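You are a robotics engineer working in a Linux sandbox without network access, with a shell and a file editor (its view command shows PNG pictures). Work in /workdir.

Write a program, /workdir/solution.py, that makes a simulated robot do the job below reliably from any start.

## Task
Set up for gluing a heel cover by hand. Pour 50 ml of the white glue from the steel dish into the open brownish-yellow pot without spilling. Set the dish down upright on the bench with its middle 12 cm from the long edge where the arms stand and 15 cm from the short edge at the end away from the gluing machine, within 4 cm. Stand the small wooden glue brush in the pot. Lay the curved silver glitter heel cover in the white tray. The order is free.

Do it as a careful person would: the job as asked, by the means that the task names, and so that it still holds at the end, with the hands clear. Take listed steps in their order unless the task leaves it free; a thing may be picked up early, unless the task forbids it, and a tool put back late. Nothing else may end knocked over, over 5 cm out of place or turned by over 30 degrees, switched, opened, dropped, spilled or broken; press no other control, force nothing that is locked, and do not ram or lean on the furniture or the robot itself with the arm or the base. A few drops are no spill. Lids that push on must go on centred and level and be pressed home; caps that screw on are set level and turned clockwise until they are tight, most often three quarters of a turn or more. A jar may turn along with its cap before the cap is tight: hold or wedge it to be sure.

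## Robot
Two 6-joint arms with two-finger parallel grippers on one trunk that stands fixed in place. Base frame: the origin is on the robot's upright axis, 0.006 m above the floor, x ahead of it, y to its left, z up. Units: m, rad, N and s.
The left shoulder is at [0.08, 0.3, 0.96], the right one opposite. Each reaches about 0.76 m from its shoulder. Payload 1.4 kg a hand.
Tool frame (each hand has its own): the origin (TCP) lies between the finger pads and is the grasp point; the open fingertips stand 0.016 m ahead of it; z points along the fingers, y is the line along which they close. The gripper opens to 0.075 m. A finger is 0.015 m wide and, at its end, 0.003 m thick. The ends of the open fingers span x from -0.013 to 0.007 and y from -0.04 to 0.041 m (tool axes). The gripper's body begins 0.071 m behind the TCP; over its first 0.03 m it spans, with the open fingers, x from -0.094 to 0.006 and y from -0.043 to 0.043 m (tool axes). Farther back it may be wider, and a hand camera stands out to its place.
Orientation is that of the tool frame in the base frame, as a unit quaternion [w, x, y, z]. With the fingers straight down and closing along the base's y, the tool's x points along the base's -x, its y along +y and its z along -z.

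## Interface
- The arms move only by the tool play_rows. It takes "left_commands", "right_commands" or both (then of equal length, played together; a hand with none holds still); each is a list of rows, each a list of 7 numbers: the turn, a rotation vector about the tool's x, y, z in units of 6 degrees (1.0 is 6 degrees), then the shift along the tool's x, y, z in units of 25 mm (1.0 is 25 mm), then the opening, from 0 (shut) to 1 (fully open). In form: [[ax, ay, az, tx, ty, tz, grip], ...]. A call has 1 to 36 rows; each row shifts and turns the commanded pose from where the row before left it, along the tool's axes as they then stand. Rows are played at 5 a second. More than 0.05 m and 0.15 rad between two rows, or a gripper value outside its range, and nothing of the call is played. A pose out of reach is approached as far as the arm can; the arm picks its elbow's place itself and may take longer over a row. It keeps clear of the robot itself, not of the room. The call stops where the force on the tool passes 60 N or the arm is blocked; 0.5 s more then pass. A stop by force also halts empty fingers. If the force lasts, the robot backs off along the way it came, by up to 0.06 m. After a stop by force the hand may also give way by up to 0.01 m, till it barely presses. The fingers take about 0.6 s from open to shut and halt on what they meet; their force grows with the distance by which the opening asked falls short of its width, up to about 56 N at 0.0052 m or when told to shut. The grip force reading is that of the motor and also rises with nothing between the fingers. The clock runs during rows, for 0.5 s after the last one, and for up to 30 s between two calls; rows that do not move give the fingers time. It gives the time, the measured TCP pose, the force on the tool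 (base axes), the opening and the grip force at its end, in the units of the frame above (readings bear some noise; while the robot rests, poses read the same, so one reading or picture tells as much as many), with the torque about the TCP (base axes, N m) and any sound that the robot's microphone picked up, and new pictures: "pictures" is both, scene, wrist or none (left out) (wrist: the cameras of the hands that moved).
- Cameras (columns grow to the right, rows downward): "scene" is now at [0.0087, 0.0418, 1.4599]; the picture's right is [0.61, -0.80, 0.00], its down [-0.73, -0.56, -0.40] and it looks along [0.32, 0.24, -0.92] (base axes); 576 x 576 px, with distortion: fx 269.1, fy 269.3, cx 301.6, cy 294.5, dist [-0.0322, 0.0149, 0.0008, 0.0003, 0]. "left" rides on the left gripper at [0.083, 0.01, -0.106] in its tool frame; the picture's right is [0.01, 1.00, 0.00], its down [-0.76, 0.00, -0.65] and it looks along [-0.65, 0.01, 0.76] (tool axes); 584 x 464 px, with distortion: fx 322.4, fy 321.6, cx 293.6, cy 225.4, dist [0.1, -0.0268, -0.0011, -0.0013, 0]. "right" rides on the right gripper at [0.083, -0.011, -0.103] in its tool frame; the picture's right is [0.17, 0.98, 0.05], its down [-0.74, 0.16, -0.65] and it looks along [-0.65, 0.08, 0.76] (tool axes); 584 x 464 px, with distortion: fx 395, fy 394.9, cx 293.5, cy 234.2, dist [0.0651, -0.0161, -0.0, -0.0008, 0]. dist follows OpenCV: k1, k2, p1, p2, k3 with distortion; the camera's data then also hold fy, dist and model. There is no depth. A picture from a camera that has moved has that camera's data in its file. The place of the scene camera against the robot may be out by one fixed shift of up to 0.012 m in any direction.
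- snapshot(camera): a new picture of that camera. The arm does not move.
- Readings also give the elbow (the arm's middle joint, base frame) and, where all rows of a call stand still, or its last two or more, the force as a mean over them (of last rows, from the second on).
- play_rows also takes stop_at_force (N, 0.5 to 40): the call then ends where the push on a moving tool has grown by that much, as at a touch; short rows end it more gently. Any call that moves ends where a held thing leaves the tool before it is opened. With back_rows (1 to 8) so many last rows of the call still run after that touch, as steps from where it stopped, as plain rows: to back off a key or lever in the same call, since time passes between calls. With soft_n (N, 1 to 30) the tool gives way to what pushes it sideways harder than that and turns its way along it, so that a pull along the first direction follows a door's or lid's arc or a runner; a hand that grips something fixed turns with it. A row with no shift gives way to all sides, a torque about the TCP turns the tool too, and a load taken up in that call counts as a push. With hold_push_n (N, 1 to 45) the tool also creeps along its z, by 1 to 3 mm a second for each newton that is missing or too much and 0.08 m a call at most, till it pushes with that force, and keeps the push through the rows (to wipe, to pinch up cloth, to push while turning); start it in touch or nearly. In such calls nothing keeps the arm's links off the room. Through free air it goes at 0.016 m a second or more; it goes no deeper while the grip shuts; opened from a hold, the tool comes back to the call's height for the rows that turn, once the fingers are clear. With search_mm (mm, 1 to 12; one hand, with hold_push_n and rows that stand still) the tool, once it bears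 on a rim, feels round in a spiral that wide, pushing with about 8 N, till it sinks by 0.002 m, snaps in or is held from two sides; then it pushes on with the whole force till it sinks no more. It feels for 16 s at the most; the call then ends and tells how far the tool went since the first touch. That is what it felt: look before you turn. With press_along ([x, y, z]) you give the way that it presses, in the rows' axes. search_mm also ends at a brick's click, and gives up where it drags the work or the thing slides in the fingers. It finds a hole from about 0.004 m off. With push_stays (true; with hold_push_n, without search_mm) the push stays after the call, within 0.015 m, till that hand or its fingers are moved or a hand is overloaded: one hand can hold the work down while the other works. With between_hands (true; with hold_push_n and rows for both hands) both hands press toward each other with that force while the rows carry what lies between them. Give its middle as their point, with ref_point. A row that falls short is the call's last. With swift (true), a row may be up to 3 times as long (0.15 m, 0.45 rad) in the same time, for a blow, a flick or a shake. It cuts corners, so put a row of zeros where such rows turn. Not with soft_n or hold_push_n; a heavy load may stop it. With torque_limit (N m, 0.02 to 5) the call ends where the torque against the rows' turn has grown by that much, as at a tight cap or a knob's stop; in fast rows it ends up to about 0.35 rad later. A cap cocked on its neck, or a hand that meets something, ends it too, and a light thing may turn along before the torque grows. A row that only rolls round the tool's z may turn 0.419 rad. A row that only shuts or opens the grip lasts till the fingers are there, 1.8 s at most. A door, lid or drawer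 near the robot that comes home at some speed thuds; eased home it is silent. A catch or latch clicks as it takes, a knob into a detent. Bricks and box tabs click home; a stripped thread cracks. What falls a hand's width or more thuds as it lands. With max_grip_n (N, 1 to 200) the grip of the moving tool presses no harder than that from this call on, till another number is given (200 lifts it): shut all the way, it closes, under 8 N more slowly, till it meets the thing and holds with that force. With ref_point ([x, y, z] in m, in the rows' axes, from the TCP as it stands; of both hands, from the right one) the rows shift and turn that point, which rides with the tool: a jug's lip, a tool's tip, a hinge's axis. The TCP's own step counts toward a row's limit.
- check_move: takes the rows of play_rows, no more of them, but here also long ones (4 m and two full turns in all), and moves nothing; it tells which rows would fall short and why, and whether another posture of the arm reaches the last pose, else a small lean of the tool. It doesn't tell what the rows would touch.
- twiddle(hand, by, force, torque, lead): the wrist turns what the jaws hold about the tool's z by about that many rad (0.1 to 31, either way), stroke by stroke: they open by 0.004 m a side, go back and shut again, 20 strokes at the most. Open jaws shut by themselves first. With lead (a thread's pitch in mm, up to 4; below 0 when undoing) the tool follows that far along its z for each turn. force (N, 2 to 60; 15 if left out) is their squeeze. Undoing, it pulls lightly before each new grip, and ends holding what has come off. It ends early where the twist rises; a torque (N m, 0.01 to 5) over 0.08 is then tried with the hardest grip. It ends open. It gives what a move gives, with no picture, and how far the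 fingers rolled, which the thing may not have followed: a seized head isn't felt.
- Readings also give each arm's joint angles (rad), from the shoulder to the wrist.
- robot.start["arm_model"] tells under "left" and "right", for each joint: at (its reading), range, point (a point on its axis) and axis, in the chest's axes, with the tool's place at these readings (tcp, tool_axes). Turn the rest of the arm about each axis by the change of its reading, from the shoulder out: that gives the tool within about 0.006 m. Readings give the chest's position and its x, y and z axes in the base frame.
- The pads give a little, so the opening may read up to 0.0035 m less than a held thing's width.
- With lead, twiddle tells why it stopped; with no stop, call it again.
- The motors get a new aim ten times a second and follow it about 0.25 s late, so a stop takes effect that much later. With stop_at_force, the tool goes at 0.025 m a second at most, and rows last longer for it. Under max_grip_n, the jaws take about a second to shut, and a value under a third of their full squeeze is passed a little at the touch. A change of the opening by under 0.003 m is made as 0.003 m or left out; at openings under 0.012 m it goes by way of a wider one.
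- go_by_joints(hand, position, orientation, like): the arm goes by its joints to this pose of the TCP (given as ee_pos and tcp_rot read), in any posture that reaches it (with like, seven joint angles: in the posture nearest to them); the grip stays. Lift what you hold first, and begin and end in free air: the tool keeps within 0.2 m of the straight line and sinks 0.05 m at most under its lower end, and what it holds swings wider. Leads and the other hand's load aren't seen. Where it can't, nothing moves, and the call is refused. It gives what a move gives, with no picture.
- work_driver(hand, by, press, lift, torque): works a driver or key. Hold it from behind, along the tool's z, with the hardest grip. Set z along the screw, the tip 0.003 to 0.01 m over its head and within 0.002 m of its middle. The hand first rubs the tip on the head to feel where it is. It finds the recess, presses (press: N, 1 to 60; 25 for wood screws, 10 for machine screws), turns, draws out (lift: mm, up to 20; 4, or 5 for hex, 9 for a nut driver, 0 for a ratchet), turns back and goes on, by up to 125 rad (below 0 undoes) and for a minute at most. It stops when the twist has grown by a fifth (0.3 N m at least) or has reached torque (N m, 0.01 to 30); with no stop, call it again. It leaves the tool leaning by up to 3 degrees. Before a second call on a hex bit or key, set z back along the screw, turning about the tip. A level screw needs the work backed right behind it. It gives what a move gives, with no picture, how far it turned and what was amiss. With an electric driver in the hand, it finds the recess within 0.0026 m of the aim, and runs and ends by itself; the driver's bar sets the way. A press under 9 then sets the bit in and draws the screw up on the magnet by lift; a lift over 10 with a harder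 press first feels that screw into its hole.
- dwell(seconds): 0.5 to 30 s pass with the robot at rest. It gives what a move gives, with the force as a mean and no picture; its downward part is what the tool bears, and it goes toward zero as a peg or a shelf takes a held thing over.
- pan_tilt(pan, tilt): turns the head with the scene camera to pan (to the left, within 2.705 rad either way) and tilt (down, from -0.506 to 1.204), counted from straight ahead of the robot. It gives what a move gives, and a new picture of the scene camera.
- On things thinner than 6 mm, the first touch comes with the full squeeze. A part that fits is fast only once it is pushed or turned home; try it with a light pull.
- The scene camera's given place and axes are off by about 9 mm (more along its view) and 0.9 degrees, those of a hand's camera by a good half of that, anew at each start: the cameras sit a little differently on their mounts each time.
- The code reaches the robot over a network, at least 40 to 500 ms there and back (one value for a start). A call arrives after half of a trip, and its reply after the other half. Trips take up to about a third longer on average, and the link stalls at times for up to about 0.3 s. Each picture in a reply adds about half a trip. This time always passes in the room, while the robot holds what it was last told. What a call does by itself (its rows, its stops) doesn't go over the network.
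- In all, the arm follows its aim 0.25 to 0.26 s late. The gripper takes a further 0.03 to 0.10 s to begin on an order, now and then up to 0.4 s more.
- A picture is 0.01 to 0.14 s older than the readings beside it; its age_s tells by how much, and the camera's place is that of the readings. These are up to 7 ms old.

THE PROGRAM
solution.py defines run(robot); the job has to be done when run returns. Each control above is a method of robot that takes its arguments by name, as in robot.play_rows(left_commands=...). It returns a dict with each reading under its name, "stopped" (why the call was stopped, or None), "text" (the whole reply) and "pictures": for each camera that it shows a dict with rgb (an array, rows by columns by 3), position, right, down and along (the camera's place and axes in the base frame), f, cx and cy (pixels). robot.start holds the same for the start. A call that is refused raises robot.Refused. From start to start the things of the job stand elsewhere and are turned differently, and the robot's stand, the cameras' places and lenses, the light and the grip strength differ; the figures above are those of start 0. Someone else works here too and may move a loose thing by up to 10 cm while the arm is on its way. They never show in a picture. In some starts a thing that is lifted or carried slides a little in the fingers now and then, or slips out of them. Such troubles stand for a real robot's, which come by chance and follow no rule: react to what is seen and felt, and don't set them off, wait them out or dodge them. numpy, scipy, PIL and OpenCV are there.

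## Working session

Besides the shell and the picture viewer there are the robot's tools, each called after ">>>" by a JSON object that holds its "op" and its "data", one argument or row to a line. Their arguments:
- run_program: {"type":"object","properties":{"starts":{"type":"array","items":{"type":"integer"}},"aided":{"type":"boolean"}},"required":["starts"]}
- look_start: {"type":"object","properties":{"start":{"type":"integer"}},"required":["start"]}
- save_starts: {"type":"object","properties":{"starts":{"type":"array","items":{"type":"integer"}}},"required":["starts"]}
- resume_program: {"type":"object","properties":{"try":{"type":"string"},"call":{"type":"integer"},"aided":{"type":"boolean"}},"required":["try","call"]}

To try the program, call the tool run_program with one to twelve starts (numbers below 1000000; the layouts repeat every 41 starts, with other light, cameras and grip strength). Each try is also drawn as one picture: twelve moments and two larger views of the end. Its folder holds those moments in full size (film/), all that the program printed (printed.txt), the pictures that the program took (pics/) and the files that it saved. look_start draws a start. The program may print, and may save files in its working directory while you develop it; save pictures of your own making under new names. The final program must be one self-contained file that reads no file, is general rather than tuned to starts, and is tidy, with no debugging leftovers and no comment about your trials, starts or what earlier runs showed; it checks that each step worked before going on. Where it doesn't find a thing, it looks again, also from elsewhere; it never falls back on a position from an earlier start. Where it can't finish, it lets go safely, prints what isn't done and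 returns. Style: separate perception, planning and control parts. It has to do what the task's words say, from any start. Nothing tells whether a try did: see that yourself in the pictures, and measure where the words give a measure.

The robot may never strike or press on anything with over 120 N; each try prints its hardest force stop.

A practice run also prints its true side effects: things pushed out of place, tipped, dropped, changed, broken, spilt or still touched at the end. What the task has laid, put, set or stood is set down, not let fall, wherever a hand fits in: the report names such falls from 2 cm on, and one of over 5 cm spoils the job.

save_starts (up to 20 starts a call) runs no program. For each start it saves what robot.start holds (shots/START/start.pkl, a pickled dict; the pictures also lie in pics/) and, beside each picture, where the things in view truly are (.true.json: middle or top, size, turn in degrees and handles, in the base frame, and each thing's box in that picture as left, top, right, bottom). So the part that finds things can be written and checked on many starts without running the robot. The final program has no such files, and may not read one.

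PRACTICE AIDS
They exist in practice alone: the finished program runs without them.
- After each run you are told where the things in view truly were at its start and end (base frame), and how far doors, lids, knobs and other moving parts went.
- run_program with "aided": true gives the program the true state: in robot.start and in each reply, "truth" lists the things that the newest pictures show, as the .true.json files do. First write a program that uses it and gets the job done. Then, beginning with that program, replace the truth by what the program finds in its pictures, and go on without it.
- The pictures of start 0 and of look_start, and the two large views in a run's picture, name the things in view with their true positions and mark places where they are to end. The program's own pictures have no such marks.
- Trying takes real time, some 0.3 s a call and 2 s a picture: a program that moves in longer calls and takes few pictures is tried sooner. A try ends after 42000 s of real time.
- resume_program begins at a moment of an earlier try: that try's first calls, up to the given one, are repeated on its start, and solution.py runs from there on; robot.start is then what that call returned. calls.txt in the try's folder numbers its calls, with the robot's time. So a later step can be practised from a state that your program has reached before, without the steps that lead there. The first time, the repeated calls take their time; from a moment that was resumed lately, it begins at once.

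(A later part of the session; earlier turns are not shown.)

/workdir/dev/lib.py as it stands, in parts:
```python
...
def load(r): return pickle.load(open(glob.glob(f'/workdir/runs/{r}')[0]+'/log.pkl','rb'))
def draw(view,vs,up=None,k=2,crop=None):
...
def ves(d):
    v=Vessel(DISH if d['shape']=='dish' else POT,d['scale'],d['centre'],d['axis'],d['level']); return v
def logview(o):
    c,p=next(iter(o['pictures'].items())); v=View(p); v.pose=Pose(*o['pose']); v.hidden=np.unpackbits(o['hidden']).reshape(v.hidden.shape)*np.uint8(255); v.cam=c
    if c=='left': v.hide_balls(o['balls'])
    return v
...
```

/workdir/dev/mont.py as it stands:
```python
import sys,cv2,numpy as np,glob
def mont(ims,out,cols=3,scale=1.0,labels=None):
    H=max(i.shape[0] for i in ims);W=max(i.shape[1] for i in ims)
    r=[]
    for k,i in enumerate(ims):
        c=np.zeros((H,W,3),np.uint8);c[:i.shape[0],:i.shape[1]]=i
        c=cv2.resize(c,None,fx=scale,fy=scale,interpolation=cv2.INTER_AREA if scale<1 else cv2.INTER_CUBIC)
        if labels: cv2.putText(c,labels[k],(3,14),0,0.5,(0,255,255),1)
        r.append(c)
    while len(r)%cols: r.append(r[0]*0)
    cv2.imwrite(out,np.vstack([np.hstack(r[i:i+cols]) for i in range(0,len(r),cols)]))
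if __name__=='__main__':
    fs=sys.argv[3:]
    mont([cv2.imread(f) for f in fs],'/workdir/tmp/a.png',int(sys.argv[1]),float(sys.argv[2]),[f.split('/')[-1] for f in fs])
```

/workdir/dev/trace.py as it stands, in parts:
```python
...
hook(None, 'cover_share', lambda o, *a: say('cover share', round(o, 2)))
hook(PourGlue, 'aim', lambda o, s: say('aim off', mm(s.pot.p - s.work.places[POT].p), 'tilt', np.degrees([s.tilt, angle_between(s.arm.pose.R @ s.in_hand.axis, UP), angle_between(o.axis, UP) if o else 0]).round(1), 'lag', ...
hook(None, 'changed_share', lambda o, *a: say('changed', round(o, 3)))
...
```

>>> {"op": "run_program", "data": {
  "starts": [44,25,10,19],
  "aided": true
}}

```text
start 44: the program ran to its end; ended at 532 s after 295 calls; force stops 0; side effects: glue pot tipped; glue pot was pushed out of place; glue pot is still touched; glue brush is still touched; picture: runs/016_start44/film.png
truly, at the start (base frame, m): steel glue dish middle [0.712, -0.189, 0.778], turned -103.0 degrees; yellow glue pot middle [0.613, -0.088, 0.8], turned 50.0 degrees; bench back strip top [0.35, 0.069, 0.757], turned 141.0 degrees; glue brush middle [0.525, -0.189, 0.762], turned 103.0 degrees; long glitter heel cover middle [0.472, -0.041, 0.758], its own corners [[0.503, -0.014, 0.757], [0.471, 0.035, 0.757], [0.427, -0.101, 0.758], [0.481, -0.08, 0.757]], 100% lying open; white work tray middle [0.309, 0.058, 0.772], turned -47.0 degrees; batch card middle [0.372, 0.291, 0.766], turned 150.0 degrees; glued block of batch cards middle [0.373, 0.284, 0.762], turned 143.0 degrees; tally sheet middle [0.448, 0.406, 0.77], its own corners [[0.558, 0.429, 0.77], [0.463, 0.518, 0.77], [0.338, 0.384, 0.77], [0.433, 0.295, 0.77]], 100% lying open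; tally book middle [0.459, 0.418, 0.764], turned 137.0 degrees; rubber stamp middle [0.497, 0.177, 0.798], turned 111.0 degrees; yellow pull ring middle [0.36, 0.457, 0.76], turned 149.0 degrees; large shoe heel middle [0.559, 0.235, 0.77], turned 14.0 degrees; glue pot lid middle [0.352, 0.527, 0.762], turned 141.0 degrees; medium shoe heel middle [0.579, 0.502, 0.768], turned 71.0 degrees; small shoe heel middle [0.601, 0.121, 0.767], turned 1.0 degrees
truly, at the end (base frame, m): steel glue dish middle [0.769, -0.293, 0.778], turned -149.0 degrees; yellow glue pot middle [0.736, 0.008, 1.257], turned 93.0 degrees; bench back strip top [0.35, 0.069, 0.757], turned 141.0 degrees; glue brush middle [0.724, 0.004, 1.231], turned 5.0 degrees; long glitter heel cover middle [0.309, 0.062, 0.766], its own corners [[0.308, 0.094, 0.762], [0.251, 0.084, 0.762], [0.33, 0.003, 0.762], [0.342, 0.06, 0.762]], 99% lying open; white work tray middle [0.309, 0.058, 0.772], turned -47.0 degrees; yellow pull ring middle [0.36, 0.457, 0.76], turned 149.0 degrees; tally sheet middle [0.448, 0.406, 0.77], its own corners [[0.558, 0.429, 0.77], [0.463, 0.518, 0.77], [0.338, 0.384, 0.77], [0.433, 0.295, 0.77]], 100% lying open; batch card middle [0.372, 0.291, 0.766], turned 150.0 degrees; glue pot lid middle [0.352, 0.527, 0.762], turned 141.0 degrees; tally book middle [0.459, 0.418, 0.764], turned 137.0 degrees; glued block of batch cards middle [0.373, 0.284, 0.762], turned 143.0 degrees; wooden mallet middle [0.261, 0.567, 0.812], turned -158.0 degrees; tangle of rubber bands middle [0.213, 0.558, 0.777], turned 156.0 degrees; tangle of rubber bands middle [0.238, 0.614, 0.777], turned 156.0 degrees; bundle of maroon heel covers middle [0.354, 0.635, 0.76], turned 146.0 degrees
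[  7   23.9] scale 1.0166 true 1.0205 head [ 9.6  4.8 10.7] cam [[-0.3, -0.3, -1.3]] goal [ 0.787  -0.2958  0.7678]
Done: laying the heel cover in the tray.
[ 74  126.9] RECOVER Moved('the pot is not where it was')
[ 83  151.7] RECOVER Moved('the pot is not where it was')
[ 92  176.8] RECOVER Moved('the pot is not where it was')
[101  202.9] RECOVER Moved('the pot is not where it was')
[110  229.2] RECOVER Moved('the pot is not where it was')
[119  255.9] RECOVER Moved('the pot is not where it was')
Not done: pouring 50 ml of glue into the pot: the pot is not where it was.
Done: setting the dish down by the bench's corner.
[174  347.1] RECOVER Moved('the brush is not where it was')
Done: standing the brush in the pot.
[294  532.0] dumped 5.1
wall 857 clock 532.0 calls 296

start 25: the program ran to its end; ended at 470 s after 303 calls; force stops 0; side effects: glue pot tipped; spilled 52 ml or g; glue pot was pushed out of place; glue pot is still touched; something was spilt; picture: runs/016_start25/film.png
truly, at the start (base frame, m): steel glue dish middle [0.655, -0.166, 0.796], turned 123.0 degrees; yellow glue pot middle [0.55, -0.056, 0.818], turned -154.0 degrees; bench back strip top [0.301, 0.099, 0.775], turned 139.0 degrees; glue brush middle [0.474, -0.161, 0.78], turned -159.0 degrees; long glitter heel cover middle [0.418, -0.015, 0.776], its own corners [[0.45, 0.01, 0.775], [0.42, 0.06, 0.775], [0.371, -0.074, 0.776], [0.426, -0.055, 0.775]], 100% lying open; white work tray middle [0.311, 0.075, 0.79], turned 45.0 degrees; rubber stamp middle [0.438, 0.269, 0.816], turned 134.0 degrees; batch card middle [0.331, 0.32, 0.784], turned 148.0 degrees; glued block of batch cards middle [0.332, 0.313, 0.78], turned 141.0 degrees; tally sheet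 middle [0.411, 0.432, 0.788], its own corners [[0.523, 0.451, 0.788], [0.43, 0.544, 0.788], [0.3, 0.414, 0.788], [0.393, 0.322, 0.783]], 100% lying open; tally book middle [0.423, 0.444, 0.782], turned 135.0 degrees; large shoe heel middle [0.564, 0.259, 0.788], turned 37.0 degrees; yellow pull ring middle [0.326, 0.486, 0.777], turned 147.0 degrees; small shoe heel middle [0.521, 0.133, 0.785], turned -35.0 degrees; medium shoe heel middle [0.636, 0.332, 0.786], turned -37.0 degrees; large shoe heel middle [0.605, 0.433, 0.801], turned 115.0 degrees
truly, at the end (base frame, m): steel glue dish middle [0.706, -0.29, 0.796], turned 94.0 degrees; yellow glue pot middle [0.718, -0.106, 1.228], turned -101.0 degrees; bench back strip top [0.301, 0.099, 0.775], turned 139.0 degrees; glue brush middle [0.588, -0.104, 0.78], turned -32.0 degrees; long glitter heel cover middle [0.311, 0.077, 0.784], its own corners [[0.28, 0.071, 0.78], [0.3, 0.016, 0.779], [0.366, 0.106, 0.782], [0.308, 0.109, 0.779]], 99% lying open; white work tray middle [0.311, 0.075, 0.79], turned 45.0 degrees; tally sheet middle [0.411, 0.432, 0.788], its own corners [[0.523, 0.451, 0.788], [0.43, 0.544, 0.788], [0.3, 0.414, 0.788], [0.393, 0.322, 0.783]], 100% lying open; yellow pull ring middle [0.326, 0.486, 0.777], turned 147.0 degrees; batch card middle [0.331, 0.32, 0.784], turned 148.0 degrees; tally book middle [0.423, 0.444, 0.782], turned 135.0 degrees; glued block of batch cards middle [0.332, 0.313, 0.78], turned 141.0 degrees; glue pot lid middle [0.32, 0.556, 0.779], turned 139.0 degrees; rubber stamp middle [0.438, 0.269, 0.816], turned 134.0 degrees; wooden mallet middle [0.231, 0.6, 0.829], turned -160.0 degrees; tangle of rubber bands middle [0.183, 0.593, 0.795], turned 154.0 degrees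; bundle of maroon heel covers middle [0.326, 0.665, 0.778], turned 144.0 degrees
[  7   18.0] scale 1.0265 true 1.0205 head [  1.2 -16.6  -1.8] cam [[-0.8, -2.4, 6.1]] goal [ 0.7229 -0.2931  0.766 ]
Done: laying the heel cover in the tray.
[108  166.7] RECOVER Trouble('the dish has slid in the fingers')
hook aim TypeError("<lambda>() got an unexpected keyword argument 'reach'")
[176  279.1] poured 50.9
[196  314.9] poured stock 50.5
Done: pouring 50 ml of glue into the pot.
Done: setting the dish down by the bench's corner.
Done: standing the brush in the pot.
[302  469.6] dumped 6.8
wall 1167 clock 469.6 calls 304

start 10: the program ran to its end; ended at 345 s after 223 calls; force stops 0; side effects: glue pot tipped; spilled 51 ml or g; glue pot was pushed out of place; glue pot is still touched; something was spilt; picture: runs/016_start10/film.png
truly, at the start (base frame, m): steel glue dish middle [0.631, -0.242, 0.754], turned -73.0 degrees; yellow glue pot middle [0.562, -0.132, 0.776], turned 76.0 degrees; bench back strip top [0.323, 0.068, 0.734], turned 130.0 degrees; glue brush middle [0.435, -0.171, 0.738], turned -140.0 degrees; long glitter heel cover middle [0.418, -0.058, 0.734], its own corners [[0.452, -0.039, 0.734], [0.431, 0.013, 0.734], [0.365, -0.108, 0.734], [0.42, -0.097, 0.734]], 100% lying open; white work tray middle [0.291, 0.039, 0.748], turned 80.0 degrees; batch card middle [0.383, 0.274, 0.742], turned 139.0 degrees; glued block of batch cards middle [0.383, 0.268, 0.739], turned 132.0 degrees; yellow pull ring middle [0.402, 0.433, 0.736], turned 138.0 degrees; tally sheet middle [0.476, 0.37, 0.747], its own corners [[0.585, 0.371, 0.747], [0.51, 0.473, 0.747], [0.367, 0.368, 0.747], [0.442, 0.266, 0.747]], 100% lying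 open; wooden mallet middle [0.328, 0.555, 0.786], turned -168.0 degrees; rubber stamp middle [0.465, 0.154, 0.774], turned 112.0 degrees; tally book middle [0.489, 0.379, 0.741], turned 126.0 degrees; glue pot lid middle [0.407, 0.501, 0.738], turned 130.0 degrees; tangle of rubber bands middle [0.281, 0.556, 0.753], turned 145.0 degrees; tangle of rubber bands middle [0.315, 0.605, 0.753], turned 145.0 degrees
truly, at the end (base frame, m): steel glue dish middle [0.677, -0.375, 0.754], turned -70.0 degrees; yellow glue pot middle [0.722, -0.198, 1.169], turned -9.0 degrees; bench back strip top [0.323, 0.068, 0.734], turned 130.0 degrees; glue brush middle [0.653, -0.208, 0.738], turned 163.0 degrees; long glitter heel cover middle [0.295, 0.045, 0.743], its own corners [[0.275, 0.021, 0.738], [0.325, -0.004, 0.738], [0.323, 0.095, 0.741], [0.274, 0.068, 0.738]], 99% lying open; white work tray middle [0.296, 0.044, 0.748], turned 79.0 degrees; wooden mallet middle [0.328, 0.555, 0.786], turned -168.0 degrees; yellow pull ring middle [0.402, 0.433, 0.736], turned 138.0 degrees; tangle of rubber bands middle [0.281, 0.556, 0.753], turned 145.0 degrees; glue pot lid middle [0.407, 0.501, 0.738], turned 130.0 degrees; tally sheet middle [0.476, 0.37, 0.747], its own corners [[0.585, 0.371, 0.747], [0.51, 0.473, 0.747], [0.367, 0.368, 0.747], [0.442, 0.266, 0.747]], 100% lying open; batch card middle [0.383, 0.274, 0.742], turned 139.0 degrees; glued block of batch cards middle [0.383, 0.268, 0.739], turned 132.0 degrees; tally book middle [0.489, 0.379, 0.741], turned 126.0 degrees; tangle of rubber bands middle [0.315, 0.605, 0.753], turned 145.0 degrees; tangle of rubber bands middle [0.214, 0.603, 0.752], turned 145.0 degrees
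[  7   20.0] scale 0.9856 true 0.9848 head [-33.8  10.3 -20.9] cam [] goal [ 0.668  -0.363   0.7337]
Done: laying the heel cover in the tray.
hook aim TypeError("<lambda>() got an unexpected keyword argument 'reach'")
[111  186.6] poured 51.1
[131  218.0] poured stock 50.0
Done: pouring 50 ml of glue into the pot.
Done: setting the dish down by the bench's corner.
Done: standing the brush in the pot.
[222  345.2] dumped 4.8
wall 1045 clock 345.2 calls 224

start 19: the program ran to its end; ended at 361 s after 233 calls; force stops 0; side effects: glue pot tipped; spilled 49 ml or g; glue pot was pushed out of place; glue pot is still touched; something was spilt; picture: runs/016_start19/film.png
truly, at the start (base frame, m): steel glue dish middle [0.66, -0.312, 0.754], turned 121.0 degrees; yellow glue pot middle [0.55, -0.134, 0.776], turned 46.0 degrees; bench back strip top [0.348, 0.014, 0.734], turned 130.0 degrees; glue brush middle [0.522, -0.272, 0.739], turned 68.0 degrees; long glitter heel cover middle [0.442, -0.112, 0.735], its own corners [[0.476, -0.093, 0.735], [0.455, -0.041, 0.735], [0.389, -0.161, 0.735], [0.444, -0.151, 0.735]], 100% lying open; white work tray middle [0.336, 0.035, 0.749], turned 161.0 degrees; wooden mallet middle [0.357, 0.499, 0.787], turned -169.0 degrees; batch card middle [0.41, 0.218, 0.743], turned 139.0 degrees; glued block of batch cards middle [0.41, 0.212, 0.739], turned 132.0 degrees; yellow pull ring middle [0.43, 0.377, 0.737], turned 138.0 degrees; tangle of rubber bands middle [0.31, 0.5, 0.753], turned 145.0 degrees; tally sheet middle [0.503, 0.313, 0.748], its own corners [[0.611, 0.314, 0.747], [0.538, 0.416, 0.747], [0.395, 0.312, 0.747], [0.468, 0.211, 0.747]], 100% lying open; glue pot lid middle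 [0.435, 0.444, 0.739], turned 130.0 degrees; tally book middle [0.516, 0.322, 0.741], turned 126.0 degrees; rubber stamp middle [0.468, 0.124, 0.774], turned 125.0 degrees; tangle of rubber bands middle [0.344, 0.548, 0.753], turned 145.0 degrees
truly, at the end (base frame, m): steel glue dish middle [0.695, -0.403, 0.754], turned 103.0 degrees; yellow glue pot middle [0.757, -0.176, 1.167], turned 69.0 degrees; bench back strip top [0.348, 0.014, 0.734], turned 130.0 degrees; glue brush middle [0.681, -0.092, 0.75], turned -150.0 degrees; long glitter heel cover middle [0.325, 0.044, 0.743], its own corners [[0.306, 0.07, 0.739], [0.267, 0.03, 0.739], [0.368, 0.004, 0.739], [0.355, 0.058, 0.739]], 99% lying open; white work tray middle [0.336, 0.035, 0.749], turned 161.0 degrees; wooden mallet middle [0.357, 0.499, 0.787], turned -169.0 degrees; tangle of rubber bands middle [0.31, 0.5, 0.753], turned 145.0 degrees; yellow pull ring middle [0.43, 0.377, 0.737], turned 138.0 degrees; glue pot lid middle [0.435, 0.444, 0.739], turned 130.0 degrees; tangle of rubber bands middle [0.344, 0.548, 0.753], turned 145.0 degrees; tangle of rubber bands middle [0.243, 0.548, 0.753], turned 145.0 degrees; batch card middle [0.41, 0.218, 0.743], turned 139.0 degrees; tally sheet middle [0.503, 0.313, 0.748], its own corners [[0.611, 0.314, 0.747], [0.538, 0.416, 0.747], [0.395, 0.312, 0.747], [0.468, 0.211, 0.747]], 100% lying open; rubber band tin middle [0.259, 0.572, 0.753], turned 145.0 degrees; tangle of rubber bands middle [0.276, 0.596, 0.753], turned 145.0 degrees
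[  7   21.8] scale 1.0208 true 0.9803 head [  7.3  26.3 -36.4] cam [[-0.9, -3.1, -10.2]] goal [ 0.6963 -0.4038  0.7125]
Done: laying the heel cover in the tray.
hook aim TypeError("<lambda>() got an unexpected keyword argument 'reach'")
[143  219.8] poured 50.0
[161  252.3] poured stock 51.1
Done: pouring 50 ml of glue into the pot.
Done: setting the dish down by the bench's corner.
Done: standing the brush in the pot.
[232  360.4] dumped 5.6
wall 1116 clock 360.4 calls 234
```

```bash
cd /workdir && sed -i "s/hook(PourGlue, 'aim', lambda o, s:/hook(PourGlue, 'aim', lambda o, s, **k:/" dev/trace.py; t(){ awk -v a=$2 -v b=$3 '{n=substr($0,2,3)+0} n>=a&&n<=b' runs/$1/trace.txt | grep -v "=====" | sed 's/  */ /g' | cut -c1-150; }; t 016_start44 68 75; t 016_start44 164 174; echo; t 016_start25 100 120; echo; t 016_start19 0 8; t 016_start10 3 7 | grep dish; t 016_start10 40 70; cd dev; cat > t_x.py <<'E'
from lib import *
ims=[];lab=[]
for r,I in (('016_start44',(74,174)),('016_start19',(3,5,7))):
    L=load(r)
    for i in I:
        o=L[i][1]; v=logview(o); v.rgb[v.hidden>0]//=2; ims.append(draw(v,[ves(o['places']['pot'])] if 'pot' in o['places'] else [],k=1)[:464]); lab.append(f'{r} {i}')
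L=load('016_start25'); i=max(i for i in range(109) if L[i][1].get('pictures')); ims.append(logview(L[i][1]).rgb[...,::-1]); lab.append(f'25 {i}')
mont([cv2.resize(i,(584,464)) for i in ims],'/workdir/tmp/a.png',3,.85,lab)
E
python t_x.py
```

```text
[ 68 109.5] note tray [0.296 0.077 0.783] d 0.33 yaw -44 size 1.015 score 0.84 err [-12.6 18.9 11.3] 
[ 68 109.5] cover share 0.34
[ 70 115.0] note dish [ 0.704 -0.184 0.794] d 0.21 sup 0.99 lev 22.8 ml 83.9 shore 0.83 err [-8.4 4.7 16. ] [-3.6 -6. ]
[ 72 122.7] note pot [ 0.609 -0.07 0.828] d 0.23 sup 0.81 err [-4.2 17.5 27.8] [-1.9 -1.9]
[ 74 126.9] note pot [ 0.645 -0.121 0.811] d 0.53 sup 0.77 err [ 31.8 -33.2 11. ] [5.7 4.8]
[ 74 126.9] !! watch_pot Moved the pot is not where it was
[ 74 126.9] RECOVER Moved('the pot is not where it was')
[164 330.9] note dish [ 0.771 -0.288 0.808] d 0.21 sup 0.98 lev 22.7 ml 84.4 shore 0.72 err [ 1.6 4.8 30. ] [-3.7 -4.5]
[166 334.4] note pot [ 0.61 -0.074 0.828] d 0.24 sup 0.87 err [-2.5 13.6 27.6] [-1.9 -1.6]
[168 336.3] note pot [ 0.611 -0.07 0.828] d 0.24 sup 0.94 err [-1.5 18. 28.1] [-1.6 -1.9]
[170 340.3] note brush [ 0.533 -0.184 0.773] d 0.26 yaw 108 size 1.004 score 0.78 err [ 8.4 5.4 10.9] 
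[170 340.3] plan_brush (0.56, 34, False) 0.4s
[174 347.1] note brush [ 0.62 -0.195 0.773] d 0.17 yaw 107 size 1.041 score 0.67 err [ 9.5 14.9 10.9] 
[174 347.1] !! home_in Moved the brush is not where it was
[174 347.1] RECOVER Moved('the brush is not where it was')

[105 163.6] set_grip None right lag [ 0.2 -0.2 -2.7] z 29.2 Fz -0.4 M -0.07 g 2.9 52.6
[108 166.7] hold 6.7 axis [1.5 0.7] g 2.5 trim [ 7. 2.2 14.1] lag [-0.9 0.3 0.6]
[108 166.7] !! do Trouble the dish has slid in the fingers
[108 166.7] RECOVER Trouble('the dish has slid in the fingers')
[109 166.7] hold 4.7 axis [ 0.9 -0.1] g 2.5 trim [ 7. 2.2 14.1] lag [-0.9 0.3 0.6]
[118 179.1] touch_down True right lag [-1.2 -0.4 5.7] z 46.1 Fz -0.5 M -0.03 g 2.5 52.8

[ 3 5.5] note dish [ 0.656 -0.326 0.769] d 0.97 sup 0.98 lev 21.5 ml 86.5 shore 0.48 err [ -4.2 -13.9 15.4] 
[ 3 5.5] note pot [ 0.543 -0.144 0.791] d 0.83 sup 0.96 err [-6.7 -9.8 15.4] 
[ 3 5.5] note heel cover [ 0.444 -0.127 0.75 ] d 0.84 yaw -119 size 1.017 score 0.83 err [ 1.9 -14.8 14.9] 
[ 3 5.5] note brush [ 0.517 -0.285 0.754] d 0.91 yaw 69 size 1.001 score 0.59 err [ -5.2 -13.3 14.9] 
[ 3 5.5] note tray [0.329 0.028 0.764] d 0.75 yaw -19 size 1.018 score 0.84 err [-6.6 -7.2 14.9] 
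[ 5 14.7] note dish [ 0.662 -0.297 0.751] d 0.45 sup 1.00 lev 22.2 ml 82.9 shore 0.66 err [ 2.3 15.4 -3.2] [-4.8 5.5]
[ 7 21.8] note dish [ 0.661 -0.3 0.739] d 0.23 sup 0.97 lev 21.9 ml 84.2 shore 0.84 err [ 1.2 12.4 -15.3] [-3.8 1.8]
[ 7 21.8] scale 1.0208 true 0.9803 head [ 7.3 26.3 -36.4] cam [[-0.9, -3.1, -10.2]] goal [ 0.6963 -0.4038 0.7125]
[ 7 21.8] plan_cover (0.51, 19, False) 0.0s
[ 7 21.8] plan_cover (0.51, 19, False) 0.0s
[ 3 5.4] note dish [ 0.655 -0.251 0.775] d 0.95 sup 0.99 lev 21.5 ml 88.4 shore 0.50 err [24.5 -9.5 21.2] 
[ 5 13.9] note dish [ 0.639 -0.234 0.747] d 0.44 sup 1.00 lev 21.6 ml 88.1 shore 0.72 err [ 8.3 8. -6.8] [-0.2 0.6]
[ 7 20.0] note dish [ 0.623 -0.241 0.75 ] d 0.21 sup 0.96 lev 21.6 ml 88.2 shore 0.92 err [-8. 0.8 -4.5] [ 0.9 -3.1]
[ 43 76.6] note tray [0.285 0.046 0.748] d 0.19 yaw -97 size 0.979 score 0.76 err [-5.7 7.1 0.3] 
[ 46 78.9] note tray [0.286 0.045 0.748] d 0.19 yaw -99 size 0.989 score 0.79 err [-5.1 6.4 0.3] 
[ 53 88.2] touch_down True right lag [1. 1.5 7.4] z 21.0 Fz 2.5 M 0.0 g 2.4 20.7
[ 58 97.4] set_grip None right lag [0.3 1.5 3.7] z 23.3 Fz 1.5 M 0.03 g 63.6 0.0
[ 61 103.3] note tray [0.285 0.043 0.748] d 0.34 yaw -98 size 0.985 score 0.86 err [-11.3 -0.8 0.3] 
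[ 61 103.3] cover share 0.32
[ 63 108.1] note dish [ 0.625 -0.244 0.756] d 0.22 sup 0.99 lev 21.4 ml 84.0 shore 0.82 err [-6.3 -2.2 1.5] [ 1. -3.1]
[ 65 114.3] note pot [ 0.564 -0.125 0.775] d 0.25 sup 0.85 err [ 1.5 7. -1. ] [1.6 1.2]
[ 67 117.8] note pot [ 0.556 -0.115 0.774] d 0.41 sup 0.84 err [-5.8 16.6 -1.5] [-1.9 -0.8]
[ 67 117.8] watch offset [ 7.3 -9.7 0.5] cam []
[ 67 117.8] plan_dish (1.12, 17, False) 1.5s
```

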